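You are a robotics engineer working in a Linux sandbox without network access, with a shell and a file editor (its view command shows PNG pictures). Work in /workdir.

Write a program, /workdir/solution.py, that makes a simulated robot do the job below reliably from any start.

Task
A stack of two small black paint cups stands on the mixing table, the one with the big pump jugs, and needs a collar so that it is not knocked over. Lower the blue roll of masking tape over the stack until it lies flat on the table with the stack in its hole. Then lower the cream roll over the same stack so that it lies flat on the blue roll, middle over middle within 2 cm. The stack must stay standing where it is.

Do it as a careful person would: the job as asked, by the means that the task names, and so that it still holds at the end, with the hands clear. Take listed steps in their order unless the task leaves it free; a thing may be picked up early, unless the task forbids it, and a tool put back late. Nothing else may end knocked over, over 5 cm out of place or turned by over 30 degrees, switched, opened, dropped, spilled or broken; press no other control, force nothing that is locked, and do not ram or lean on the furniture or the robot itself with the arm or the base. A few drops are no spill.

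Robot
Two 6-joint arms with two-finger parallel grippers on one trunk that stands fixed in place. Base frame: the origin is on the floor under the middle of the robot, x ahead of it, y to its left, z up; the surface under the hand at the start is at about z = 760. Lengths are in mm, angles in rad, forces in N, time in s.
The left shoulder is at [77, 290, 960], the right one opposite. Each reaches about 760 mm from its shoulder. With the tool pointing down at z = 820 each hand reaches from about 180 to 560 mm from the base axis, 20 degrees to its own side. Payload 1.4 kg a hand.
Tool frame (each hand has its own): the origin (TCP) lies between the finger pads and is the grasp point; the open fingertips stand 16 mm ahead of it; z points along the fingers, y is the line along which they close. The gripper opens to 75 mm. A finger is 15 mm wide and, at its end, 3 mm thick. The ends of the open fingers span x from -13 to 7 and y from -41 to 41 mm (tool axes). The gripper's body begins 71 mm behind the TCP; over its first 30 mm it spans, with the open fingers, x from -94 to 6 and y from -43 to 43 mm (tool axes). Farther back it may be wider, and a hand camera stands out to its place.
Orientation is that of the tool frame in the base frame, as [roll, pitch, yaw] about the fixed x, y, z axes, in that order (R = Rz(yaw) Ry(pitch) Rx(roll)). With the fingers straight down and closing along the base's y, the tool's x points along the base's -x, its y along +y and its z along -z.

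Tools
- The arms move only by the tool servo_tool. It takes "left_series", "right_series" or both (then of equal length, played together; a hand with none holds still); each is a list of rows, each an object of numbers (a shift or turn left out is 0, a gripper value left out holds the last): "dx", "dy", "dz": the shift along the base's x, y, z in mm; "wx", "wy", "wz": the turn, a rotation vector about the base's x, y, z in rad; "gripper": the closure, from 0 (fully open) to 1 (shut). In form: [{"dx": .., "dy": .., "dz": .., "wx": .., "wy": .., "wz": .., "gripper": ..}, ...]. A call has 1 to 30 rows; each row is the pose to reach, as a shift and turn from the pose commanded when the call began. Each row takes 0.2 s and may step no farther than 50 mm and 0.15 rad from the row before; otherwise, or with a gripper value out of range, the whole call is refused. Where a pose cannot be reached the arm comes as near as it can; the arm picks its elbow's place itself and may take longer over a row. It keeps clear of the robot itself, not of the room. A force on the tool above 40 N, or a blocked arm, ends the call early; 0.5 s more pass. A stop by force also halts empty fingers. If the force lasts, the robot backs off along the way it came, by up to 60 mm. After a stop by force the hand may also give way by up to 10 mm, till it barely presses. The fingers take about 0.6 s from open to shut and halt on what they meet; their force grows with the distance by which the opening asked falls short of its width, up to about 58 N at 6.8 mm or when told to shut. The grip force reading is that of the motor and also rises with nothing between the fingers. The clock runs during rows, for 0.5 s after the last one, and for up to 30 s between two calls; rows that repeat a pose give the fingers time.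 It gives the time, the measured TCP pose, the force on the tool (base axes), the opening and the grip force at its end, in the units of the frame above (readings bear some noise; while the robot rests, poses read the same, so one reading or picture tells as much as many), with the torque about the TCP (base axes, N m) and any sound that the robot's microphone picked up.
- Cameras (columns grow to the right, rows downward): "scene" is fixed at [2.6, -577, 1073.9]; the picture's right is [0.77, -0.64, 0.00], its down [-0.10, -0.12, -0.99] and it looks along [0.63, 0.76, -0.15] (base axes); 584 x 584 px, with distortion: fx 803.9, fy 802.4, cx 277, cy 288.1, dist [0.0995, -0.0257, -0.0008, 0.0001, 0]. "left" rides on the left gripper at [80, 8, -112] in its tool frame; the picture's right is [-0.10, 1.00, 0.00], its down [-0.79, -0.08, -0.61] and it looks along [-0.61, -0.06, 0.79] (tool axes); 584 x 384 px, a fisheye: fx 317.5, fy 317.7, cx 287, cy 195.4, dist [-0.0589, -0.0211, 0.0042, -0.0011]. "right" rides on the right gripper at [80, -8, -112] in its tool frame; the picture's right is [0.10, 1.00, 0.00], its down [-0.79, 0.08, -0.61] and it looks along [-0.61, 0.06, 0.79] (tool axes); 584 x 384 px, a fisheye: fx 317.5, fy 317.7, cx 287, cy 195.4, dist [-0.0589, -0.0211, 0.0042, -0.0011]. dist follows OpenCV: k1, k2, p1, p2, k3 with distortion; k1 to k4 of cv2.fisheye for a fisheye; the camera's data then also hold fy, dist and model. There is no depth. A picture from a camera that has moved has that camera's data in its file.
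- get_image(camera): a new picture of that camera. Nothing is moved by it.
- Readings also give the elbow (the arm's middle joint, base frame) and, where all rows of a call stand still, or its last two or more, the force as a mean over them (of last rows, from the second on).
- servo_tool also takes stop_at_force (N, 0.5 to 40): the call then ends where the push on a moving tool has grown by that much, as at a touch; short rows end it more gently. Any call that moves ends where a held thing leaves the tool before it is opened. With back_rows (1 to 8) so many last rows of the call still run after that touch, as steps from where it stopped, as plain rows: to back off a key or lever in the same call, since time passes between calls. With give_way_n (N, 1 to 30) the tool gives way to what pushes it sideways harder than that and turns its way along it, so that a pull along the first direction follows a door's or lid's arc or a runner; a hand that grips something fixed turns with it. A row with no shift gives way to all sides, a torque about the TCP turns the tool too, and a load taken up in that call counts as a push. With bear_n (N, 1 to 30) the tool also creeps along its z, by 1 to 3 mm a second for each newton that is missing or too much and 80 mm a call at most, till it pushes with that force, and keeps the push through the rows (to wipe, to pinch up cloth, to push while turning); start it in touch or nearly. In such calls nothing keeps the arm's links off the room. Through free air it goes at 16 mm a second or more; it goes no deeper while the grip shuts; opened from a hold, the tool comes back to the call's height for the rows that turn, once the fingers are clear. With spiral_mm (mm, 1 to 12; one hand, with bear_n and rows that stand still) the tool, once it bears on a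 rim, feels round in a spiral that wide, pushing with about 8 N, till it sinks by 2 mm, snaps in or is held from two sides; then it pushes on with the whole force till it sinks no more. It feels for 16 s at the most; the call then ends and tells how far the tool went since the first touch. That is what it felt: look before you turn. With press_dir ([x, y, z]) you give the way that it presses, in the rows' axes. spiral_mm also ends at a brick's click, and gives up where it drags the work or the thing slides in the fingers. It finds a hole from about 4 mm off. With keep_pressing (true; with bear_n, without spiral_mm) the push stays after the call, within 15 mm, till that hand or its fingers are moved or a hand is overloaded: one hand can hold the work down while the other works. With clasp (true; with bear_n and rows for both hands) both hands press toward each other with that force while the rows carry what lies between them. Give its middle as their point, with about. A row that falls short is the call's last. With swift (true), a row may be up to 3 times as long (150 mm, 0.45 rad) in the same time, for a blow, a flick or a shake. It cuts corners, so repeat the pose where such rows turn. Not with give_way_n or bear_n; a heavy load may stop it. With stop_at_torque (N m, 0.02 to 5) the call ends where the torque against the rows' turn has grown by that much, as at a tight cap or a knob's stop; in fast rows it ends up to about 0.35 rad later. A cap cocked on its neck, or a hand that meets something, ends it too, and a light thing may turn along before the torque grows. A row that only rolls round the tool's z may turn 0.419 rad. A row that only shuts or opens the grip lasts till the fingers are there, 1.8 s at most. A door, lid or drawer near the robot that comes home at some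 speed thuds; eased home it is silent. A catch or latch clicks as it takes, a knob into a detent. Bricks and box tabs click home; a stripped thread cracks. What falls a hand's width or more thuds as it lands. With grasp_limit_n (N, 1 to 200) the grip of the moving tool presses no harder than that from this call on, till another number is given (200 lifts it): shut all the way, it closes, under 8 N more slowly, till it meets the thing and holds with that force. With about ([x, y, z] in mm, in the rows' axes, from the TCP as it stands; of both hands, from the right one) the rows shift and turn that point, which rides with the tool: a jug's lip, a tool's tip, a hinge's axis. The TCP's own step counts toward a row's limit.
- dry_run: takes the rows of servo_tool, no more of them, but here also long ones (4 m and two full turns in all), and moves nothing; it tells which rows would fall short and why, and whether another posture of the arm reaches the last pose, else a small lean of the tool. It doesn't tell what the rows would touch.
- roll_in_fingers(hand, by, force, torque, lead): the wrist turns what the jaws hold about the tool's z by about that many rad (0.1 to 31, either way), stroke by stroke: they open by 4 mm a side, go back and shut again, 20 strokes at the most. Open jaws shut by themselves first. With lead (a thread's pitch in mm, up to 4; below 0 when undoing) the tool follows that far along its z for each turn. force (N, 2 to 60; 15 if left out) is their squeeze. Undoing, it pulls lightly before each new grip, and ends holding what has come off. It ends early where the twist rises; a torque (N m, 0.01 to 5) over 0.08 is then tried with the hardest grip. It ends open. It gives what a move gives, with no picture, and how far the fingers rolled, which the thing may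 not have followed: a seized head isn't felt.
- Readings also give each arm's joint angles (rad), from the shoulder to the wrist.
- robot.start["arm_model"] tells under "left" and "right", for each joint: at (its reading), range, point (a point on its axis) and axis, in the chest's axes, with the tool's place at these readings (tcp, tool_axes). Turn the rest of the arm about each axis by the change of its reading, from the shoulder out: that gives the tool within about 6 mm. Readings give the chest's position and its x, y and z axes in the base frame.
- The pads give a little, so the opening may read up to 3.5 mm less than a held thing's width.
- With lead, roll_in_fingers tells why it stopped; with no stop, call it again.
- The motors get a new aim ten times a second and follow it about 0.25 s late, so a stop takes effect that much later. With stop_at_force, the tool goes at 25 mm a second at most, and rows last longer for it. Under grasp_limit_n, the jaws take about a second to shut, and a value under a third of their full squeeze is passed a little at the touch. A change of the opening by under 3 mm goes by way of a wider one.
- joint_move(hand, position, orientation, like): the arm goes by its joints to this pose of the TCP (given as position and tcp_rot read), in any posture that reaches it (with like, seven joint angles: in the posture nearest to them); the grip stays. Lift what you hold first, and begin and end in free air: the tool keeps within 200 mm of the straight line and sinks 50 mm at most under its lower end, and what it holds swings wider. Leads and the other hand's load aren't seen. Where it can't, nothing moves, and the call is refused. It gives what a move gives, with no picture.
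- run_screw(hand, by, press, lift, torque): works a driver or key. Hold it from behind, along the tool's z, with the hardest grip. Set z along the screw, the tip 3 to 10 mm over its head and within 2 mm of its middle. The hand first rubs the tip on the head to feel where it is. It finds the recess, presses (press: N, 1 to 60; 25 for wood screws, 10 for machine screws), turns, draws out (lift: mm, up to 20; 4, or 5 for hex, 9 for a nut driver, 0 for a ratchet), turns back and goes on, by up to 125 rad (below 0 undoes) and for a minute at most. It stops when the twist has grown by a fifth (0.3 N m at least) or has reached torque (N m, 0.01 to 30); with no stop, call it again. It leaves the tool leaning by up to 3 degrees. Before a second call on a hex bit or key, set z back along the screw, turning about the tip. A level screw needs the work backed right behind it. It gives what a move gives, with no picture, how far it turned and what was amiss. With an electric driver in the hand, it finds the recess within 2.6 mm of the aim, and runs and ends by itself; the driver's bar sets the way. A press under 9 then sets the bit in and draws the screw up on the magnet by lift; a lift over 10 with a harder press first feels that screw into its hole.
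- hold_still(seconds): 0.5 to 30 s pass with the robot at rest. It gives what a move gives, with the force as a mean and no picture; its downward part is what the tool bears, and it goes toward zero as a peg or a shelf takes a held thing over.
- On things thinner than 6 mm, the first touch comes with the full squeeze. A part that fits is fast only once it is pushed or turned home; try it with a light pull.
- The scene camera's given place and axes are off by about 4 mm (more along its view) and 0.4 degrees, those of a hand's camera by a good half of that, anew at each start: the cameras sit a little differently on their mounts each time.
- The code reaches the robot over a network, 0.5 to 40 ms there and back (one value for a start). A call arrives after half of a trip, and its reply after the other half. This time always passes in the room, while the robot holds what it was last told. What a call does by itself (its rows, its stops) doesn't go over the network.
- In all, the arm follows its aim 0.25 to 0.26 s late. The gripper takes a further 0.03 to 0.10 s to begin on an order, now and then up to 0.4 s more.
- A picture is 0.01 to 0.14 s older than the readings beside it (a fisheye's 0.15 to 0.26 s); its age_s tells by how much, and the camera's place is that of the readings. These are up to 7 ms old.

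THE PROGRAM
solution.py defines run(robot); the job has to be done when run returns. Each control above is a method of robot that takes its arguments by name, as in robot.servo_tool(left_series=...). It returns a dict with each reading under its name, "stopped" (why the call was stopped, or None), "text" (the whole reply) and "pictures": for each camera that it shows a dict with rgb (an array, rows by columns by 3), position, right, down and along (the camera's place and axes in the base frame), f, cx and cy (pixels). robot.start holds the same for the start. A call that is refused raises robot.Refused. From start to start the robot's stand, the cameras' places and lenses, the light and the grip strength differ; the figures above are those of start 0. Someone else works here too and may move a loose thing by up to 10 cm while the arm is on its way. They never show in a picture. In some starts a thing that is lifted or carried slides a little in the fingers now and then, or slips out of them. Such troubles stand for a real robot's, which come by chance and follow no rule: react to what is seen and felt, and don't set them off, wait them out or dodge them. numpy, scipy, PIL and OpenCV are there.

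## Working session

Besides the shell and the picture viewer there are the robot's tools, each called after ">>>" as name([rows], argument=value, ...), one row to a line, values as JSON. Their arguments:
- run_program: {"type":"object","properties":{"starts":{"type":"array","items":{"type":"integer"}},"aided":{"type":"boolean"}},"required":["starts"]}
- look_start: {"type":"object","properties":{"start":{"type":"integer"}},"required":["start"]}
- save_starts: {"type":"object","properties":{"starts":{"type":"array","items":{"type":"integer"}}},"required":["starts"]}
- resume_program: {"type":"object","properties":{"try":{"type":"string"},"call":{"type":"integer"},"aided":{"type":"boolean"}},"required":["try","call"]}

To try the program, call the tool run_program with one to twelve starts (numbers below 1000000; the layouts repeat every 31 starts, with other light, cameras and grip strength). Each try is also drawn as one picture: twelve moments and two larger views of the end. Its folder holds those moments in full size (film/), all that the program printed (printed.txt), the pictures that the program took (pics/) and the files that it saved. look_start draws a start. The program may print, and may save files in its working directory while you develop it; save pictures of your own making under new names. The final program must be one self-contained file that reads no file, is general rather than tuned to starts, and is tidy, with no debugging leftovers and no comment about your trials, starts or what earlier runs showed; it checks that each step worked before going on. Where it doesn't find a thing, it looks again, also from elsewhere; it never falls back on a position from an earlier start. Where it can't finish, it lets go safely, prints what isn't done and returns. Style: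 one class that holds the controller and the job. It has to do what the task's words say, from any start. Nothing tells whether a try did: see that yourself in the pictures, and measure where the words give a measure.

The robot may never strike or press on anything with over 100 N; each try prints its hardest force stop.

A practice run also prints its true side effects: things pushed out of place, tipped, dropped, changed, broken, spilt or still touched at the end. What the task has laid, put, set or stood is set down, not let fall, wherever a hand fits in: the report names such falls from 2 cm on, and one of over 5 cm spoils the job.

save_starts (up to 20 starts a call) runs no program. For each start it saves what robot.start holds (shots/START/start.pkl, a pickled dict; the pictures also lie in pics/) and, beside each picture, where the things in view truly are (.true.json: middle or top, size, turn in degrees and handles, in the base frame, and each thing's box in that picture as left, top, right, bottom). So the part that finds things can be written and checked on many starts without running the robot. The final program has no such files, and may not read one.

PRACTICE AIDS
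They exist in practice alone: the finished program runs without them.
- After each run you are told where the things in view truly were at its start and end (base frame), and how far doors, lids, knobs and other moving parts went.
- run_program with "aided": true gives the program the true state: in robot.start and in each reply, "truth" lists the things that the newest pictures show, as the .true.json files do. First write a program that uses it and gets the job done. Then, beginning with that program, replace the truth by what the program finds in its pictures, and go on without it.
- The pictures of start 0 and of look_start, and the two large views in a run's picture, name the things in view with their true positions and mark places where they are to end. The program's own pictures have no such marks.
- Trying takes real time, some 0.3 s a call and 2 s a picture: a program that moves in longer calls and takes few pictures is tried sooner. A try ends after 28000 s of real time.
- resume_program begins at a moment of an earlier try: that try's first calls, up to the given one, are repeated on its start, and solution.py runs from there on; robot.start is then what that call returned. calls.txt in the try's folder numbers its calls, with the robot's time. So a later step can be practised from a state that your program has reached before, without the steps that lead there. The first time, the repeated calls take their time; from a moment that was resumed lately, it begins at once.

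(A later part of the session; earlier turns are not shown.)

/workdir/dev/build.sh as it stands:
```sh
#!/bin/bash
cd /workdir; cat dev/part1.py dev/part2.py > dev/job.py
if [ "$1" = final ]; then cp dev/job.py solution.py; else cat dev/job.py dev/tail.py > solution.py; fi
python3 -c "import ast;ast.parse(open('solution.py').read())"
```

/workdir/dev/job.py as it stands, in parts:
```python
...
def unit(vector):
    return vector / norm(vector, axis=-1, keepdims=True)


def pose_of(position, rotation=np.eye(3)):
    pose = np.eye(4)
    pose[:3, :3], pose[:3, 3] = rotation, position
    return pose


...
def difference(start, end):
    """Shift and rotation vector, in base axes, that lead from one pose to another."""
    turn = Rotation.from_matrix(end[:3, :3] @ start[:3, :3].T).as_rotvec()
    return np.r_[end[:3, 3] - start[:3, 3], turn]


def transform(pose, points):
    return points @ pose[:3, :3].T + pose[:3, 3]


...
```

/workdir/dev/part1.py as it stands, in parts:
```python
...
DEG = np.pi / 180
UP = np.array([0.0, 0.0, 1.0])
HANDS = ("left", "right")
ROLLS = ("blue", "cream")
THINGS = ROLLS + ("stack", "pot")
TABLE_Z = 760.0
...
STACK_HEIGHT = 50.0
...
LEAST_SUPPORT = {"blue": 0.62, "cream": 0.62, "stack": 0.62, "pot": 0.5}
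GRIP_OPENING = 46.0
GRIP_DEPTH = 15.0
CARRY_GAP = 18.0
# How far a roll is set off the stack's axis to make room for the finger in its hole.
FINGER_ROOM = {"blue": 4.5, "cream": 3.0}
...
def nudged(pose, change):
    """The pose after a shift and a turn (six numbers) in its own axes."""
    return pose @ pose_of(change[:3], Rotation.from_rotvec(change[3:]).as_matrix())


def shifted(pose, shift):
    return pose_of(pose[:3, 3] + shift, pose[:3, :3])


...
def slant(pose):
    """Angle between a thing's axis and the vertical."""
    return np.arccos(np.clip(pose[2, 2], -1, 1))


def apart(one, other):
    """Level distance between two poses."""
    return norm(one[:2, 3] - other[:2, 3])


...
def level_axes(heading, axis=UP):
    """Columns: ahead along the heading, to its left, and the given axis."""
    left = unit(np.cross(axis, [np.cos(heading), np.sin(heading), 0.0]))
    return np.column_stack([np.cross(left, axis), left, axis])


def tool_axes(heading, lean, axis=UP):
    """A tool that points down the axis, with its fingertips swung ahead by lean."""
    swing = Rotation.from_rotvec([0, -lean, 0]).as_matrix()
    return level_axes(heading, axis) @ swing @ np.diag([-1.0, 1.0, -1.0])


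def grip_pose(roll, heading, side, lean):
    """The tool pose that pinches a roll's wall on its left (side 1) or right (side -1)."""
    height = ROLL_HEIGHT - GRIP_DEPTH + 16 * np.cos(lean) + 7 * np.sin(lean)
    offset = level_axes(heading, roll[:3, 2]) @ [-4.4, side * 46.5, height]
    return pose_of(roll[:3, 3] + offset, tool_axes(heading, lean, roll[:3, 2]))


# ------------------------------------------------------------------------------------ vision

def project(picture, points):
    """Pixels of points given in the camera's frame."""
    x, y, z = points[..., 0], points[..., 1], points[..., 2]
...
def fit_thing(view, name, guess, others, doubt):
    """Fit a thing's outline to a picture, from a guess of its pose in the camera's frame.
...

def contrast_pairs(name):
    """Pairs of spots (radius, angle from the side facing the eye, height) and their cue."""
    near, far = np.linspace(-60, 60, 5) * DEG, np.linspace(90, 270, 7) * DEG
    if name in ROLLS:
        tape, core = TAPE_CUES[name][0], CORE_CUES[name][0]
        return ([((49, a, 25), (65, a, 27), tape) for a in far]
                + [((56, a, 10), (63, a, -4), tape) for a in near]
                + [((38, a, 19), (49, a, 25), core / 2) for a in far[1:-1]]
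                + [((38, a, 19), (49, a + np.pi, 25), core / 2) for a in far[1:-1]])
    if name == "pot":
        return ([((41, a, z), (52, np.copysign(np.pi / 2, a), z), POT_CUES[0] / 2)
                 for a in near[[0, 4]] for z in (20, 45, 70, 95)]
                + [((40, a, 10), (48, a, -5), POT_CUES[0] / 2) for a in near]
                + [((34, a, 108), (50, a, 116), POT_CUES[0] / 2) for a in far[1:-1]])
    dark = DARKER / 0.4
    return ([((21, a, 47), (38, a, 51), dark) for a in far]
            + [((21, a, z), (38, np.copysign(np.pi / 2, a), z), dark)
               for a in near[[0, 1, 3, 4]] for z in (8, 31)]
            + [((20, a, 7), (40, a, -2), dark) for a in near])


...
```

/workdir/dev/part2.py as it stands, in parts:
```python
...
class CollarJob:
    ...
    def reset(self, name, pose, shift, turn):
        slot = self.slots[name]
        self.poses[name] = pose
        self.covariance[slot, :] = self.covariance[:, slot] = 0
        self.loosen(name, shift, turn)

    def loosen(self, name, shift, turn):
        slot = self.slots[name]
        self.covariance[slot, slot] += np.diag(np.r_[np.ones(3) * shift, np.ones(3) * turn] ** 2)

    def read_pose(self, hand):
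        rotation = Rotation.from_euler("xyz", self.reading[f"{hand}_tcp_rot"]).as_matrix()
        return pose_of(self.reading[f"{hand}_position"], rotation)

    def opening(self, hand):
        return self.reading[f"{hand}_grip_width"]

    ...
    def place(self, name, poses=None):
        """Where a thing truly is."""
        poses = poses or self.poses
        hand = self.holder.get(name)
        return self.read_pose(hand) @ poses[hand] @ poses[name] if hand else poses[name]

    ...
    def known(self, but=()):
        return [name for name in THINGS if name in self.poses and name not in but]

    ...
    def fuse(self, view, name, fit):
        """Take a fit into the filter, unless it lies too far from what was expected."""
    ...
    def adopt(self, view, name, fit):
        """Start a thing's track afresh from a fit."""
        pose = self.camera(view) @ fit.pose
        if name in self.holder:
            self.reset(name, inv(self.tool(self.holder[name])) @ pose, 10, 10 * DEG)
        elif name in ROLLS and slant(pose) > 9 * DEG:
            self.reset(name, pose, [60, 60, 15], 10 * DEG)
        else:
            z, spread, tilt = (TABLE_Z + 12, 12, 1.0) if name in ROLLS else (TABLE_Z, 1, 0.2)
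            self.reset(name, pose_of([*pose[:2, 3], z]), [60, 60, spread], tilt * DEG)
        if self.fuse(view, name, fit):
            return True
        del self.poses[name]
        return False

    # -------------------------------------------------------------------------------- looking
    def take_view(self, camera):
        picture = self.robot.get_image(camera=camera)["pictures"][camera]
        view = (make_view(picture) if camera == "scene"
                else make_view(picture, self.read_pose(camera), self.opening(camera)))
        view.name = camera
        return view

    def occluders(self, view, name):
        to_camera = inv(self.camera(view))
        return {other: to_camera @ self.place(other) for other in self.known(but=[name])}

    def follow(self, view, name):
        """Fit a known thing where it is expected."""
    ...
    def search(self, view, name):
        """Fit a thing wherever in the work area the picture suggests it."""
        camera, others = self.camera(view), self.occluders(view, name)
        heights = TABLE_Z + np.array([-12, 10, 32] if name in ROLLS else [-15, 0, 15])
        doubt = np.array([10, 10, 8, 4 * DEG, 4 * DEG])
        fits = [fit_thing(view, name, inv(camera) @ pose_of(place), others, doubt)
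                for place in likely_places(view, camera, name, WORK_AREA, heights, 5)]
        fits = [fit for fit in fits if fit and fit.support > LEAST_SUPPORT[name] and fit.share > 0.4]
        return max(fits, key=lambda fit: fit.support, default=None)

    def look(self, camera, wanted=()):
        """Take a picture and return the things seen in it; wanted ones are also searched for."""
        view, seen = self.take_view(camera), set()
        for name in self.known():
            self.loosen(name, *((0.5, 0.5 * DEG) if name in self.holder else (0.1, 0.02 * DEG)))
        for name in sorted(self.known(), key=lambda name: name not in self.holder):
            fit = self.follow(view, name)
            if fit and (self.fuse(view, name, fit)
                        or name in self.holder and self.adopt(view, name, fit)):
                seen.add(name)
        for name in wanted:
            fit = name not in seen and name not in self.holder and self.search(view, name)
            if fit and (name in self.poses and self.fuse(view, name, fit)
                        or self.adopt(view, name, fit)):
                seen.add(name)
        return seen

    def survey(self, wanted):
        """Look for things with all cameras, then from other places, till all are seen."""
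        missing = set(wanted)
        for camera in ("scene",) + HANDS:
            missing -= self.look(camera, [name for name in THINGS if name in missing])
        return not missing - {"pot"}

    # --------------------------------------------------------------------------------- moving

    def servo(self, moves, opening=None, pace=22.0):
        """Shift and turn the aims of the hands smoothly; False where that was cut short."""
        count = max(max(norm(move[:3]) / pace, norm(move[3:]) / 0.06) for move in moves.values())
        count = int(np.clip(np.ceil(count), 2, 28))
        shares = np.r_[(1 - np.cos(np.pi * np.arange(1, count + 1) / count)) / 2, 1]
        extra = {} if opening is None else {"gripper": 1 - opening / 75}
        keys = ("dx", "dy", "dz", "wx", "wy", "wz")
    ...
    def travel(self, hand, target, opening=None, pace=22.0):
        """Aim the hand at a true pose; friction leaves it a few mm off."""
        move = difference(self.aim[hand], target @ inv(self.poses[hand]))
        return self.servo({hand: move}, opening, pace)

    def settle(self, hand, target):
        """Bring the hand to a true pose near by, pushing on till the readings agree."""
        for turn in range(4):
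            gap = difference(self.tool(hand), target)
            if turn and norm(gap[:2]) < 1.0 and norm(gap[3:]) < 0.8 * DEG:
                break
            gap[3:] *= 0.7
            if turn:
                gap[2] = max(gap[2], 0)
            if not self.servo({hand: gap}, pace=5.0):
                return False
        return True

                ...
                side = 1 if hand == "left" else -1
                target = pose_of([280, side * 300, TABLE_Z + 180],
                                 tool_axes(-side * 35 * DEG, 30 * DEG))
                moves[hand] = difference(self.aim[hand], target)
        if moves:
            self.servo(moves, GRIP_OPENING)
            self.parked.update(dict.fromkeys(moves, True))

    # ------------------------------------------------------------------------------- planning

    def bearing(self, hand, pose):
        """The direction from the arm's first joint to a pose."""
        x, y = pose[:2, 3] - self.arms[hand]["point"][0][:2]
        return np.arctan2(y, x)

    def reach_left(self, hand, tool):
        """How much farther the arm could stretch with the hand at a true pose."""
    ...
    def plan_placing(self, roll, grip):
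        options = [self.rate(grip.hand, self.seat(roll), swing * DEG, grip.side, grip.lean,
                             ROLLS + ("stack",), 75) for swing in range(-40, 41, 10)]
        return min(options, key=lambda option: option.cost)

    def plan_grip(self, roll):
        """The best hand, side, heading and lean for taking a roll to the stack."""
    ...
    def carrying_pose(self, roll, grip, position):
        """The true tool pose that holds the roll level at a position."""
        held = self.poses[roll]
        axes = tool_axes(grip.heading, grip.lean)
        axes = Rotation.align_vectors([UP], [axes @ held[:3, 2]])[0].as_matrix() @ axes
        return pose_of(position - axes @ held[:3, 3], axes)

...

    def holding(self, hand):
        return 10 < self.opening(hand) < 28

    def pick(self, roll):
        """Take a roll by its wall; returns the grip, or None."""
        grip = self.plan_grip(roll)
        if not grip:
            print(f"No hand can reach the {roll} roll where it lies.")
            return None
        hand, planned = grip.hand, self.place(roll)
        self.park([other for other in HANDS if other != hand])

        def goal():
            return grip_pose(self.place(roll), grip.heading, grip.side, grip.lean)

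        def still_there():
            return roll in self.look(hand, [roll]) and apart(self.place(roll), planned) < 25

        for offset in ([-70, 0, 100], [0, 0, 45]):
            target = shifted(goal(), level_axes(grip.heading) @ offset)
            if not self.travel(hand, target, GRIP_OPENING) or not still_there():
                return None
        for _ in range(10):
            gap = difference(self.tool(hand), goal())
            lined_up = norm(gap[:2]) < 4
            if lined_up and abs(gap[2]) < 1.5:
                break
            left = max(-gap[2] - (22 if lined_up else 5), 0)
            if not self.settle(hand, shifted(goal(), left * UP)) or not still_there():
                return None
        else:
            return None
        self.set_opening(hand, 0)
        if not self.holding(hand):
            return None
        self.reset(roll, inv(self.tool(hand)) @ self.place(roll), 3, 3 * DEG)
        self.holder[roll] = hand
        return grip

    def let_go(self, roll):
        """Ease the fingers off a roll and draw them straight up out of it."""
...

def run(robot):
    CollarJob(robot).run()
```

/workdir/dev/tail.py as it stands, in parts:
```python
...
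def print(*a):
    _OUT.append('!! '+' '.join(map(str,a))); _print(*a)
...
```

```bash
cd /workdir; cat > dev/t5.py <<'E'
import pickle,sys,numpy as np
sys.path.insert(0,'dev')
from job import *
np.set_printoptions(precision=1,suppress=True,linewidth=200)
L=pickle.load(open(sys.argv[1]+'/log.pkl','rb')); hand=sys.argv[2]
s=L[0]['reply']; m=s['arm_model'][hand]
def rp(r): return pose_of(r[hand+'_position'],Rotation.from_euler('xyz',r[hand+'_tcp_rot']).as_matrix())
IDX=[0,1,3,4,5,6]
def jac(q,tcp):
    T=np.eye(4); cols=[]
    for i in IDX:
        a=unit(np.array(m['axis'][i])); c=np.array(m['point'][i])+[0,0,960]
        aw=T[:3,:3]@a; cw=transform(T,c)
        cols.append(np.r_[np.cross(aw,tcp-cw),aw])
        D=Rotation.from_rotvec(a*(q[i]-m['at'][i])).as_matrix()
        T=T@pose_of(c-D@c,D)
    return np.array(cols).T
aim=rp(s); qp=np.array(s[hand+'_joint angles']); pp=rp(s)
for e in L[1:]:
    if e['kind']!='servo_tool' or hand+'_series' not in e['kw']: continue
    row=e['kw'][hand+'_series'][-1]; mv=np.array([row.get(k,0) for k in('dx','dy','dz','wx','wy','wz')])
    aim=pose_of(aim[:3,3]+mv[:3],Rotation.from_rotvec(mv[3:]).as_matrix()@aim[:3,:3])
    r=e['reply']; q=np.array(r[hand+'_joint angles']); p=rp(r)
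    J=jac(q,p[:3,3]); d=difference(p,aim)
    print(e['n'],'cmd',np.linalg.solve(J,mv)*1e3,'went',np.linalg.solve(J,difference(pp,p))*1e3,'ERR',np.linalg.solve(J,d)*1e3,d[:3])
    qp=q; pp=p
E
python3 dev/t5.py runs/006_start2 right | head -70
```

```text
1 cmd [-1326.2  -255.3   314.9    63.7  -952.9 -1787.1] went [-1318.8  -251.3   310.2    66.8  -947.4 -1778.2] ERR [-8.3 -3.6  4.3 -2.7 -6.7 -9.4] [-0.1 -1.  -0.3]
5 cmd [  301.1  1279.8 -1819.3   543.6   241.7   337.1] went [  295.4  1261.1 -1795.8   526.4   232.5   327.9] ERR [ 4.3 11.9 -9.7  4.5  8.6  5.2] [ 0.3  1.4 -2.8]
7 cmd [  -6.8  318.8 -401.7   58.1  -39.2   33.2] went [  -3.4  323.7 -408.3   54.9  -30.5   28.7] ERR [ 0.3  8.9 -9.7 12.4 -0.7  8.7] [-1.2 -0.1 -2.7]
9 cmd [ -3.5  22.8  45.6 -61.2  -5.1   3.2] went [ -1.2  19.8  27.5 -42.8  -2.5   5.3] ERR [-2.  12.1  8.  -5.9 -3.4  6.6] [-1.7 -1.7 -8.7]
10 cmd [-2.7 -2.6  3.2  3.4 -3.4 -0.6] went [-0.3 -1.1 15.7 -8.7 -1.1  0.3] ERR [-4.4 11.  -5.1  6.4 -5.7  5.6] [-0.2 -1.8 -4.8]
11 cmd [-2.5  5.  -9.2  4.  -2.6 -0.8] went [-1.   0.2  0.4 -0.7 -0.5 -0.8] ERR [ -6.   15.8 -14.8  11.2  -7.8   5.6] [ 1.  -1.5 -4.6]
12 cmd [-1.5  5.1 -9.4  4.2 -2.1 -0. ] went [ -1.5   9.9 -22.1  20.7  -3.4   5.4] ERR [-5.9 11.2 -2.3 -5.3 -6.6  0.1] [ 1.7 -1.5 -4.8]
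14 cmd [ -1.6  28.6  40.7 -75.6  -0.7  -3.6] went [ -5.   29.5  29.3 -73.   -7.   -1.3] ERR [-2.5 11.2  7.4 -7.  -0.3 -2.1] [-1.  -2.5 -7.9]
15 cmd [ 2.9 -9.2 15.8 -2.9  4.7 -1.8] went [ 2.3  0.7 13.3 -7.   5.6  0. ] ERR [-1.9  1.8  9.4 -2.8 -1.2 -3.9] [-1.4 -2.4 -3.8]
17 cmd [  3.6   2.6   6.7 -10.6   1.3  -1.3] went [ 1.   1.3  2.8 -4.  -0.3 -5. ] ERR [ 0.7  3.1 13.1 -9.4  0.4 -0.2] [-2.1 -1.2 -5.1]
18 cmd [ 2.7 -0.8  2.  -2.8  1.3  2.1] went [ 1.9 -0.6  1.1 -0.4  1.   1.6] ERR [  1.5   2.9  14.  -11.7   0.6   0.2] [-2.1 -0.7 -5.1]
20 cmd [ 0. -0. -0.  0. -0. -0.] went [ 0.6  0.4 -0.8  0.4  0.3  0.5] ERR [  0.9   2.5  14.9 -12.1   0.3  -0.3] [-2.  -1.  -5.1]
21 cmd [  -0.9  -51.4 -138.1  184.3   -0.3    0.3] went [  -1.6  -26.5 -114.7  175.6   -1.    -1.7] ERR [  1.6 -25.2  -3.9  -5.3   1.    1.7] [ 3.6  3.7 15.2]
23 cmd [ 422.9 -406.3  543.7  -55.9  201.4  373.1] went [ 421.  -422.8  528.3  -35.   201.2  369.7] ERR [  4.4 -14.7   2.6 -10.3  10.6   1. ] [1.7 2.4 5.9]
25 cmd [-98.6 -33.   60.9 -50.5 -57.4 -84.2] went [-87.1 -30.7  52.9 -40.3 -44.4 -76.6] ERR [ -7.1 -17.7  11.2 -20.9  -4.1  -5.8] [3.4 0.3 5. ]
27 cmd [-143.9  -22.4   36.2  -22.4  -72.7 -119.9] went [-150.   -22.8   43.3  -32.7  -82.9 -122.9] ERR [ -2.  -16.2   1.7  -8.4   2.4  -1.5] [3.  1.  6.2]
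29 cmd [-15.4   5.1  -1.7 -16.4 -10.  -17.5] went [-9.4  0.6 -0.1 -3.7 -2.3 -8.4] ERR [ -8.  -11.7   0.1 -21.1  -5.5 -10.5] [6.2 1.8 6.1]
30 cmd [ -5.6   4.   -1.  -13.4  -6.8  -8.7] went [ -9.3  -0.2   1.6 -19.2 -10.4 -12.4] ERR [ -4.3  -7.   -2.6 -15.5  -2.4  -6.5] [4.9 2.1 4.8]
31 cmd [ 3.2 -1.9  1.5  2.7  1.6  1.8] went [ 0.6 -0.5  1.5 -4.9  0.6 -0.8] ERR [-1.8 -8.2 -2.6 -8.  -1.4 -3.8] [3.1 1.8 4.6]
32 cmd [ 2.6 -2.5  1.1  6.4  1.2  2.3] went [ 0.9 -0.8  3.5  1.2 -0.3  1.2] ERR [ -0.1 -10.   -5.   -2.8   0.1  -2.7] [2.7 2.1 5.5]
34 cmd [  1.6  27.6  19.  -43.4   0.6   1.1] went [  2.   12.9  16.  -40.1   0.8   1.2] ERR [-0.5  4.5 -1.7 -6.2 -0.1 -2.8] [ 1.3  0.7 -0.6]
35 cmd [-0.4 -0.6 -4.  15.6 -0.3 -0.2] went [ 1.3 -0.9  0.4 16.7 -1.6 -0.3] ERR [-2.1  4.8 -6.  -7.2  1.1 -2.7] [3.2 1.2 0.7]
36 cmd [-2.   6.1 -8.   1.6  0.5 -0.5] went [-3.   4.  -2.4  2.7  0.7 -0.3] ERR [ -1.1   6.8 -11.7  -8.2   0.9  -2.9] [4.5 2.9 1.7]
37 cmd [ 1.3  5.1 -5.5 -2.9  0.6  0.6] went [ 1.6  6.2 -7.8 -0.8 -1.8 -0.6] ERR [ -1.5   5.8  -9.4 -10.3   3.3  -1.6] [4.7 2.4 1.6]
39 cmd [  1.7  29.8  16.7 -45.5   3.3   1.5] went [  1.3  32.1  -0.3 -33.7   1.1   0.9] ERR [ -1.1   3.4   7.5 -21.9   5.5  -1. ] [ 2.2  0.1 -1.5]
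40 cmd [ 0.4 -9.7 12.4 -0.5  2.3  0.6] went [-1.6 -0.9 15.1 -8.9  1.2  1. ] ERR [  0.9  -5.2   4.7 -13.4   6.6  -1.4] [2.  0.6 1.8]
42 cmd [  5.8  26.9  24.1 -53.9   7.6   3.3] went [  2.5  22.3  20.8 -50.4   4.8  -0.5] ERR [  4.2  -0.6   8.  -17.1   9.4   2.3] [ 0.5  0.7 -0.5]
43 cmd [ 4.  -2.4  2.6  2.   4.2  3.6] went [ 2.8  0.3  2.6 -1.3  2.7  1.7] ERR [  5.3  -3.3   8.  -13.8  10.9   4.2] [0.1 0.7 0.2]
45 cmd [  4.8  32.8  14.5 -46.2   4.8   3.5] went [  6.2  22.7  19.7 -45.5   0.9   3.2] ERR [  3.9   7.2   2.6 -14.6  14.8   4.5] [ 1.4  0.3 -2. ]
46 cmd [-1.7  3.7 -6.9  6.3  3.  -0.5] went [-0.7  5.3 -0.9  1.2  3.3  4.3] ERR [ 2.8  5.6 -3.5 -9.5 14.6 -0.3] [ 2.9  0.7 -0.2]
47 cmd [-0.8  4.1 -5.8  0.8  1.  -3.1] went [ 2.   6.4  0.7 -2.5  7.1 -1.2] ERR [  0.1   3.4 -10.   -6.2   8.4  -2.2] [4.6 2.  2.1]
48 cmd [-1.7 -0.2 -7.6  3.8 -3.7 -1.9] went [-1.6  0.9 -9.9  5.8 -0.1  1.7] ERR [ 0.   2.4 -7.7 -8.3  4.8 -5.7] [4.1 2.2 2. ]
50 cmd [ -2.3  37.7   7.2 -45.8  -3.9  -6.6] went [ -2.8  35.9  -0.4 -31.   -4.2  -7.7] ERR [  0.5   3.8  -0.  -22.9   4.9  -4.6] [4.  2.4 0.6]
52 cmd [ -0.9  31.8   8.6 -43.3  -1.   -2. ] went [  4.5  29.    3.6 -48.7   1.7   1.8] ERR [ -5.    7.    4.8 -17.7   2.2  -8.5] [ 2.4 -1.5 -2.3]
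53 cmd [-5.5 -7.8  8.1  8.  -2.9 -4.5] went [-3.6 -0.1  2.9 -3.9 -0.1 -0.6] ERR [ -6.9  -0.6   9.9  -5.9  -0.6 -12.4] [ 0.  -4.2 -1.9]
54 cmd [-1.8 -6.6  5.8  9.9 -2.2 -3.1] went [-1.2 -1.7  1.7 -0.5 -3.9 -6.1] ERR [-7.5 -5.6 14.   4.6  1.1 -9.4] [-2.2 -6.6 -2.1]
55 cmd [-0.7 -5.6  4.1 11.   0.7  1.3] went [ -4.9 -10.4  16.5  -3.9  -5.7  -4.6] ERR [-3.5 -0.7  1.5 19.4  7.5 -3.6] [-2.  -5.3 -1.9]
57 cmd [  3.2  15.1 -17.2  11.1   4.4   5.8] went [ 1.5  1.3 -5.3 11.4  2.6  5.5] ERR [ -1.8  13.2 -10.5  19.1   9.2  -3.3] [-0.2 -3.3 -3.8]
58 cmd [  1.7   9.3 -16.6  11.1   2.3   1.6] went [  1.6   5.7 -14.   18.5   5.    2.5] ERR [ -1.6  16.9 -13.2  11.7   6.5  -4.2] [ 1.1 -1.6 -3.8]
59 cmd [ 0.7  5.  -6.4 -1.9 -1.1 -0.2] went [  0.3   9.3 -15.    5.7   0.2   0.3] ERR [-1.2 12.5 -4.6  4.3  5.3 -4.6] [ 0.1 -2.  -3.8]
60 cmd [ 0.4 -4.4  8.6 -7.6 -1.3 -0.4] went [-0.2 -0.5  1.8 -3.5 -0.7 -0.4] ERR [-0.6  8.6  2.2  0.2  4.7 -4.5] [-1.  -2.5 -3.8]
62 cmd [ -1.9   5.4   5.2 -12.4  -2.2  -2. ] went [-0.4  1.7  1.4 -7.9  1.8  0.8] ERR [-2.1 12.2  6.  -4.3  0.7 -7.3] [-1.9 -3.3 -5.8]
63 cmd [-1.2 -2.8  3.6  0.7 -3.3 -2.2] went [ 1.5 -1.2  3.5 -6.7 -1.5 -0.9] ERR [-4.8 10.5  6.1  3.2 -1.2 -8.6] [-2.5 -4.9 -5.9]
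64 cmd [-2.9 -2.5  1.6  5.5 -2.6 -2.1] went [-4.   0.4  0.6 -1.4 -3.2 -5.1] ERR [-3.8  7.6  7.2 10.1 -0.5 -5.8] [-3.9 -5.5 -5.7]
65 cmd [ 1.  -2.4  1.3  6.   0.3  2.4] went [ 0.4 -0.3 -0.1  0.4  0.2  0.3] ERR [-3.2  5.6  8.6 15.6 -0.5 -3.8] [-5.2 -6.2 -5.8]
67 cmd [-3.2  6.1 -0.2 -0.6 -0.8 -1.7] went [ 0.2  0.4  0.5 -0.9  0.1  0.2] ERR [-6.5 11.3  7.8 16.  -1.4 -5.6] [-4.9 -7.7 -7.8]
68 cmd [-3.4 -0.  -2.7  8.  -0.8 -1.9] went [-1.8 -0.1  0.4 -0.7 -2.9 -1.5] ERR [-8.2 11.4  4.7 24.8  0.7 -6.1] [-4.9 -8.9 -7.8]
69 cmd [-1.9  0.1 -3.   8.5  1.3 -0.7] went [-2.7  0.5 -5.4 10.6 -2.5  0.1] ERR [-7.4 11.1  7.1 22.6  4.5 -6.9] [-5.  -9.5 -8.1]
71 cmd [-3.8  9.5 -0.3 -6.5  2.4 -4.4] went [-2.   0.3  0.7 -1.3 -2.1 -3.4] ERR [-9.3 20.3  6.  17.4  9.2 -8. ] [ -4.  -10.6 -10.9]
72 cmd [-1.9  1.4 -3.7  5.1  4.2 -1.6] went [-0.4  1.  -2.7  3.6 -1.1 -2.6] ERR [-10.8  20.7   5.1  18.9  14.6  -6.8] [ -3.1 -11.7 -10.9]
73 cmd [-1.5  0.7 -1.8  2.6  5.1  0.4] went [-2.4  0.2 -0.2  0.2  6.3 -1.2] ERR [-10.   21.4   3.5  21.1  13.3  -5.1] [ -3.5 -11.2 -10.9]
75 cmd [-1.9  9.2  2.3 -8.9 -0.1 -0.6] went [-0.8  1.3  0.6 -2.8  0.8  0.9] ERR [-11.1  29.4   5.   15.1  12.4  -6.7] [ -3.7 -11.9 -13.8]
77 cmd [ -1.3   6.9   6.8 -10.9  -1.   -1. ] went [-5.5  2.1  0.2 -7.6 -6.4 -0.9] ERR [-7.  34.  11.5 12.  17.9 -7.1] [ -6.3 -13.1 -17. ]
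78 cmd [ 3.4 -5.2  5.3  6.4  4.   0.4] went [ 0.6 -0.5  0.3  0.3  0.3  0.5] ERR [-4.2 29.3 16.5 18.  21.7 -7.1] [ -8.6 -14.3 -17.1]
79 cmd [ 2.8 -5.   4.9  6.5  3.7 -0.1] went [ 0.7 -0.6  1.5 -1.8  0.5  0.5] ERR [-2.  24.9 19.9 26.4 24.8 -7.6] [-10.8 -15.7 -17.1]
80 cmd [ 2.2 -4.5  3.7  7.9  3.2 -0.5] went [ 0.9  0.8 -0.7 -0.1 -0.  -0.1] ERR [-0.5 19.7 24.2 34.4 28.1 -7.9] [-12.8 -17.5 -17. ]
82 cmd [ 0.7 -6.9  7.8  5.5  1.4 -0.8] went [ 0.1 -2.4  4.8 -6.3  1.3  0.5] ERR [ 0.  14.9 27.3 46.3 28.3 -9.3] [-15.3 -19.4 -17.2]
83 cmd [ 0.8 -5.6  4.2 10.4  0.6 -1. ] went [ 2.8 -2.7  5.5 -6.   5.7  1.1] ERR [ -1.9  12.1  26.1  62.6  23.2 -11.2] [-17.4 -21.2 -17.3]
84 cmd [-1.4 -3.5 -0.3 15.  -3.5 -2. ] went [-0.1 -0.5 -2.6  9.8  2.7 -1. ] ERR [ -3.2   9.5  28.4  67.5  17.1 -12.2] [-18.9 -21.9 -17.3]
85 cmd [-0.9 -2.2 -0.1  8.9 -5.1 -0.9] went [-0.2 -0.3  0.7  2.4 -1.7 -1.5] ERR [ -3.8   7.9  27.6  73.5  13.8 -11.8] [-19.8 -22.1 -17. ]
87 cmd [-1.   7.6  4.8 -9.2 -5.   0.3] went [ 0.8  0.5  0.3 -0.7  0.4  0.7] ERR [ -5.6  15.1  32.1  65.1   8.3 -12.5] [-20.7 -22.7 -20.2]
88 cmd [-1.8 -2.   1.4  3.8 -5.5 -0.4] went [-3.1 -1.5  3.2 -3.6 -4.8 -0.3] ERR [ -4.4  14.4  30.3  72.6   7.6 -13.4] [-21.8 -22.8 -20.2]
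89 cmd [ 0.7 -0.8 -1.1  6.5 -1.9  0.1] went [ 0.4 -0.   0.   0.   0.2  0.3] ERR [ -4.   13.6  29.2  79.    5.3 -13.6] [-22.8 -23.  -20.2]
91 cmd [ 1.2  6.2  6.  -8.3 -2.8  0.6] went [ 0.1  0.3  0.7 -1.2 -1.5 -2.4] ERR [ -2.9  19.4  34.7  71.7   4.2 -10.8] [-24.4 -23.3 -23.2]
92 cmd [ 1.  -2.8  2.4  4.4 -1.8  2.2] went [ 0.7 -2.6  5.7 -7.   1.1  0.2] ERR [-2.6 19.1 31.2 83.3  1.2 -8.9] [-25.7 -23.6 -23.3]
93 cmd [ 0.4 -0.9 -2.   9.6 -2.6  2. ] went [ 0.1 -0.9 -0.5  5.  -2.6  0.5] ERR [-2.4 19.3 29.8 87.5  1.  -7.8] [-26.1 -23.7 -23.3]
95 cmd [ 0.4  8.5  2.  -7.4 -2.1  1.8] went [ 1.2  0.8  0.4 -1.1  0.7  1. ] ERR [-3.2 27.2 31.2 81.3 -1.9 -7.2] [-26.6 -23.9 -26. ]
97 cmd [-0.2  6.8  4.  -9.2 -3.4  1.2] went [-3.9  0.3  1.  -2.1 -4.9 -1.6] ERR [ 0.3 33.7 34.4 74.  -0.3 -5.2] [-28.  -23.3 -28.6]
98 cmd [ 3.2 -1.2  0.7  2.7  0.4  2.9] went [ 2.8  1.1 -1.8  1.9  1.2  0.8] ERR [ 0.8 31.5 36.8 74.8 -1.2 -3. ] [-28.8 -23.5 -28.5]
100 cmd [  1.1   4.4   7.2 -11.5  -1.5   2.1] went [ 2.4 -0.2  2.6 -4.7 -0.9  0.9] ERR [-0.3 36.2 41.2 68.  -2.1 -1.8] [-29.4 -24.5 -30.9]
```

```bash
cd /workdir; cp dev/part2.py dev/part2_v1.py; python3 - <<'E'
s=open('dev/part2.py').read()

# ---- looking
a=s.index('    def look(self, camera, wanted=()):'); b=s.index('    # --------------------------------------------------------------------------------- moving')
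s=s[:a]+'''    def search_hand(self, view, roll):
        """Fit a held roll that may have slid or swung between the fingers."""
        tool, others = inv(view.mount), self.occluders(view, roll)
        doubt = np.array([5, 5, 5, 5 * DEG, 5 * DEG])
        guesses = [tool @ pose_of([0, 0, slide + 12]) @ nudged(np.eye(4), np.r_[0, 0, 0, 0, swing, 0])
                   @ pose_of([0, 0, -12]) @ self.poses[roll]
                   for slide in (0, 7) for swing in np.arange(-36, 37, 9) * DEG]
        return best_fit([fit_thing(view, roll, guess, others, doubt) for guess in guesses], roll)

    def look(self, camera, wanted=()):
        """Take a picture and return the things seen in it; wanted ones are also searched for."""
        view, seen = self.take_view(camera), set()
        for name in self.known():
            self.loosen(name, *((0.5, 0.5 * DEG) if name in self.holder else (0.2, 0.02 * DEG)))
        for name in sorted(self.known(), key=lambda name: name not in self.holder):
            fit = self.follow(view, name)
            if fit and self.fuse(view, name, fit):
                seen.add(name)
            elif self.holder.get(name) == camera:
                fit = self.search_hand(view, name)
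                if fit and self.adopt(view, name, fit):
                    seen.add(name)
        for name in THINGS:
            if name in wanted and name not in seen and name not in self.holder:
                fit = self.search(view, name)
                if fit and (name in self.poses and self.fuse(view, name, fit)
                            or self.adopt(view, name, fit)):
                    seen.add(name)
        return seen

    def survey(self, needed):
        """Look with all cameras, then from other places; returns what is still missing."""
        self.park(HANDS)
        missing = set(needed) | {"pot"}
        for camera in ("scene",) + HANDS:
            missing -= self.look(camera, missing)
        missing.discard("pot")
        for lookout, hand in itertools.product(LOOKOUTS, HANDS):
            if missing:
                self.travel(hand, lookout_pose(hand, *lookout))
                missing -= self.look(hand, missing)
                self.park([hand])
        return missing

'''+s[b:]
s=s.replace('''        fits = [fit for fit in fits if fit and fit.support > LEAST_SUPPORT[name] and fit.share > 0.4]
        return max(fits, key=lambda fit: fit.support, default=None)
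''','''        return best_fit(fits, name)
''')
s=s.replace('''        if self.fuse(view, name, fit):
            return True
        del self.poses[name]
        return False
''','''        if self.fuse(view, name, fit):
            return True
        self.poses, self.covariance = before
        return False
''').replace('''        pose = self.camera(view) @ fit.pose
        if name in self.holder:''','''        before = dict(self.poses), self.covariance.copy()
        pose = self.camera(view) @ fit.pose
        if name in self.holder:''')

# ---- moving
a=s.index('    def settle(self, hand, target):'); b=s.index('    # ------------------------------------------------------------------------------- planning')
s=s[:a]+'''    def step(self, hand, gap, down):
        """Go down by so much and close most of the rest of a gap; friction forbids all of it."""
        move = gap * [0.7, 0.7, 0, 0.5, 0.5, 0.5]
        move[2] = -down
        return self.servo({hand: move}, pace=4.0)

    def set_opening(self, hand, opening):
        rows = [{"gripper": 1 - opening / 75}] * 4
        self.reading = self.robot.servo_tool(**{f"{hand}_series": rows})

    def rise(self, hand, height):
        """Go straight up till the TCP is at that height."""
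        start = self.tool(hand)
        for _ in range(4):
            gap = difference(self.tool(hand), shifted(start, (height - start[2, 3]) * UP))
            if gap[2] < 3:
                return True
            if not self.servo({hand: gap * [0.7, 0.7, 1, 0, 0, 0]}, pace=10.0):
                break
        return False

    def park(self, hands):
        """Take empty hands to their own sides, from where they overlook the table."""
        moves = {}
        for hand in hands:
            if not self.parked[hand]:
                self.rise(hand, TABLE_Z + 130)
                moves[hand] = difference(self.aim[hand], lookout_pose(hand, *PARKING))
        if moves:
            self.parked.update(dict.fromkeys(moves, self.servo(moves, GRIP_OPENING)))

'''+s[b:]

# ---- handling
a=s.index('    def holding(self, hand):'); b=s.index('def run(robot):')
s=s[:a]+'''    def holding(self, hand):
        return 10 < self.opening(hand) < 28

    def pick(self, roll):
        """Take a roll by its wall; returns the grip, or None."""
        grip = self.plan_grip(roll)
        if not grip:
            print(f"No hand can reach the {roll} roll where it lies.")
            return None
        hand, planned = grip.hand, self.place(roll)

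        def goal():
            return grip_pose(self.place(roll), grip.heading, grip.side, grip.lean)

        def still_there():
            return roll in self.look(hand, [roll]) and apart(self.place(roll), planned) < 25

        for offset in ([-70, 0, 100], [0, 0, 45]):
            target = shifted(goal(), level_axes(grip.heading) @ offset)
            if not self.travel(hand, target, GRIP_OPENING) or not still_there():
                return None
        for _ in range(12):
            gap = difference(self.tool(hand), goal())
            lined_up = norm(gap[:2]) < 4
            if lined_up and -gap[2] < 2:
                break
            down = np.clip(-gap[2] - (0 if lined_up else GRIP_DEPTH + 8), 0, 18)
            if not self.step(hand, gap, down) or not still_there():
                return None
        else:
            return None
        self.set_opening(hand, 0)
        if not self.holding(hand):
            self.set_opening(hand, GRIP_OPENING)
            return None
        self.reset(roll, inv(self.tool(hand)) @ self.place(roll), 3, 3 * DEG)
        self.holder[roll] = hand
        return grip

    def in_hand(self, roll, wanted=()):
        """Check by feel and sight that the roll is still held; returns what was seen."""
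        hand = self.holder[roll]
        return self.look(hand, wanted) if self.holding(hand) else set()

    def lift(self, roll):
        """Raise the held roll till it clears the stack."""
        hand = self.holder[roll]
        self.rise(hand, self.tool(hand)[2, 3] + CARRY_Z - self.place(roll)[2, 3])
        return roll in self.in_hand(roll)

    def carry(self, roll, grip, position):
        """Take the held roll to a position at carrying height."""
        target = self.carrying_pose(roll, grip, np.r_[position[:2], CARRY_Z + SAG])
        return self.travel(grip.hand, target, pace=15.0)

    def lower(self, roll, grip, seat):
        """Lower the held roll in steps till it bears on something; True if that is its seat."""
        hand, was_sinking, surplus = grip.hand, False, 0.0
        for _ in range(25):
            gap = difference(self.tool(hand), self.carrying_pose(roll, grip, seat()))
            height = -gap[2]
            ahead, aside, _ = abs(gap[:3] @ level_axes(grip.heading))
            if height < 3:
                gap *= 0
            lined_up = height < 3 or height > CARRY_Z - seat()[2] - 8 or ahead < 4.5 and aside < 2.8
            down = np.clip(height + 2, 3, 9) if lined_up else 0
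            before = self.read_pose(hand)[2, 3]
            if not self.step(hand, gap, down):
                return False
            sunk = before - self.read_pose(hand)[2, 3]
            surplus = max(down - sunk, 0) + (surplus if height < 3 else 0)
            if was_sinking and lined_up and sunk < 0.3 * down:
                self.servo({hand: np.r_[surplus * UP, 0, 0, 0]})
                return height - sunk < 7
            was_sinking = lined_up
            if roll not in self.in_hand(roll):
                return False
        return False

    def let_go(self, roll):
        """Ease the fingers off a roll and draw them straight up out of it."""
        hand, pose = self.holder[roll], self.place(roll)
        del self.holder[roll]
        self.reset(roll, pose, 4, 3 * DEG)
        if self.holding(hand):
            self.set_opening(hand, self.opening(hand) + 5)
        self.rise(hand, self.tool(hand)[2, 3] + 25)
        self.rise(hand, TABLE_Z + 110)
        self.look(hand)

    def lay_over_stack(self, roll, grip):
        """Carry the held roll to the stack and lower it to its seat."""
        if not self.lift(roll):
            return False
        grip = self.plan_placing(roll, grip)
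        outward = grip.side * level_axes(grip.heading)[:, 1]

        def seat():
            return self.seat(roll)[:3, 3] + FINGER_ROOM[roll] * outward

        for aside in (85, 45, 0):
            if not self.carry(roll, grip, seat() + aside * outward):
                return False
            if roll not in self.in_hand(roll, ["stack"] if aside else []):
                return False
        return self.lower(roll, grip, seat)

    def seated(self, roll):
        """Whether a roll was last seen lying flat at its height with the stack in its hole."""
        pose, seat = self.place(roll), self.seat(roll)
        return (slant(pose) < 5 * DEG and abs(pose[2, 3] - seat[2, 3]) < 9
                and apart(pose, seat) < 14 and apart(pose, self.place("blue")) < 18)

    def run(self):
        for _ in range(10):
            missing = self.survey(ROLLS + ("stack",))
            if missing:
                print("Not done: not found:", missing)
                return
            roll = next((roll for roll in ROLLS if not self.seated(roll)), None)
            if not roll:
                print("Done.")
                return
            grip = self.pick(roll)
            if not grip:
                print("pick failed")
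                continue
            if not self.lay_over_stack(roll, grip):
                print("lay failed")
                if self.holding(grip.hand):
                    return
            self.let_go(roll)


'''+s[b:]
open('dev/part2.py','w').write(s)

p=open('dev/part1.py').read()
p=p.replace('CARRY_GAP = 18.0\n','''# Height of a carried roll's underside, and how far the loaded hand hangs under its aim.
CARRY_Z = TABLE_Z + STACK_HEIGHT + 20
SAG = 5.0
# Places (x, y, z, heading, lean) for the left hand to look from; mirrored for the right one.
PARKING = (280, 300, 940, -35 * DEG, 30 * DEG)
LOOKOUTS = ((330, 170, 990, -25 * DEG, 10 * DEG), (380, 300, 1000, -5 * DEG, 20 * DEG),
            (270, 220, 1000, -65 * DEG, 5 * DEG))
''')
p=p.replace('''

# ------------------------------------------------------------------------------------ vision
''','''

def lookout_pose(hand, x, y, z, heading, lean):
    side = 1 if hand == "left" else -1
    return pose_of([x, side * y, z], tool_axes(side * heading, lean))


# ------------------------------------------------------------------------------------ vision
''')
p=p.replace('''def contrast_pairs(name):''','''def best_fit(fits, name):
    """The fit with the most support among those that show enough of the thing, or None."""
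    good = [fit for fit in fits if fit and fit.support > LEAST_SUPPORT[name] and fit.share > 0.4]
    return max(good, key=lambda fit: fit.support, default=None)


def contrast_pairs(name):''')
open('dev/part1.py','w').write(p)
E
dev/build.sh; python3 -c "
import pickle
L=pickle.load(open('runs/006_start2/log.pkl','rb'))
print(L[8]['reply']['truth'])"
```

```text
[{'name': 'masking tape', 'centre': [540.0, -10.0, 788.0], 'size': [112.0, 112.0, 25.0], 'yaw': -90.0, 'tilt': 0, 'foot_top_z': [776.0, 801.0]}, {'name': 'mixing table', 'top': [615.0, -531.0, 760.0], 'size': [1418.0, 790.0], 'yaw': -90.0}, {'name': 'masking tape', 'centre': [570.0, 110.0, 788.0], 'size': [112.0, 112.0, 25.0], 'yaw': -90.0, 'tilt': 0, 'foot_top_z': [776.0, 801.0]}, {'name': 'small canvas', 'centre': [570.0, 50.0, 768.0], 'size': [200.0, 250.0, 16.0], 'yaw': 0.0, 'tilt': 0, 'foot_top_z': [760.0, 776.0]}, {'name': 'round brush', 'centre': [583.0, -137.0, 872.0], 'size': [210.0, 11.0, 10.0], 'yaw': -122.0, 'tilt': 81, 'foot_top_z': [768.0, 977.0]}, {'name': 'cup lid', 'centre': [390.0, -100.0, 809.0], 'size': [58.0, 58.0, 2.0], 'yaw': -90.0, 'tilt': 0, 'foot_top_z': [808.0, 810.0]}, {'name': 'small cup of olive paint', 'centre': [390.0, -100.0, 796.0], 'size': [51.0, 48.0, 23.0], 'yaw': -90.0, 'tilt': 0, 'foot_top_z': [785.0, 808.0]}, {'name': 'small cup of olive paint', 'centre': [390.0, -100.0, 771.0], 'size': [51.0, 48.0, 23.0], 'yaw': -90.0, 'tilt': 0, 'foot_top_z': [760.0, 783.0]}, {'name': 'wide brush', 'centre': [533.0, -164.0, 873.0], 'size': [210.0, 15.0, 13.0], 'yaw': -2.0, 'tilt': 82, 'foot_top_z': [768.0, 977.0]}, {'name': 'brush pot', 'centre': [565.0, -165.0, 815.0], 'size': [86.0, 86.0, 110.0], 'yaw': -90.0, 'tilt': 0, 'foot_top_z': [760.0, 870.0]}, {'name': 'portion cup', 'centre':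 [710.0, -40.0, 775.0], 'size': [58.0, 55.0, 29.0], 'yaw': 4.0, 'tilt': 0, 'foot_top_z': [760.0, 789.0]}, {'name': 'portion cup', 'centre': [725.0, 40.0, 775.0], 'size': [58.0, 55.0, 29.0], 'yaw': 94.0, 'tilt': 0, 'foot_top_z': [760.0, 789.0]}, {'name': 'portion cup', 'centre': [710.0, 120.0, 775.0], 'size': [58.0, 55.0, 29.0], 'yaw': 139.0, 'tilt': 0, 'foot_top_z': [760.0, 789.0]}, {'name': 'flat brush', 'centre': [581.0, -194.0, 872.0], 'size': [210.0, 13.0, 11.0], 'yaw': 119.0, 'tilt': 81, 'foot_top_z': [768.0, 977.0]}, {'name': 'cup lid', 'centre': [715.0, -130.0, 791.0], 'size': [65.0, 65.0, 2.0], 'yaw': -167.0, 'tilt': 0, 'foot_top_z': [790.0, 791.0]}, {'name': 'spare cup of teal paint', 'centre': [715.0, -130.0, 775.0], 'size': [58.0, 55.0, 29.0], 'yaw': -167.0, 'tilt': 0, 'foot_top_z': [760.0, 789.0]}]
```

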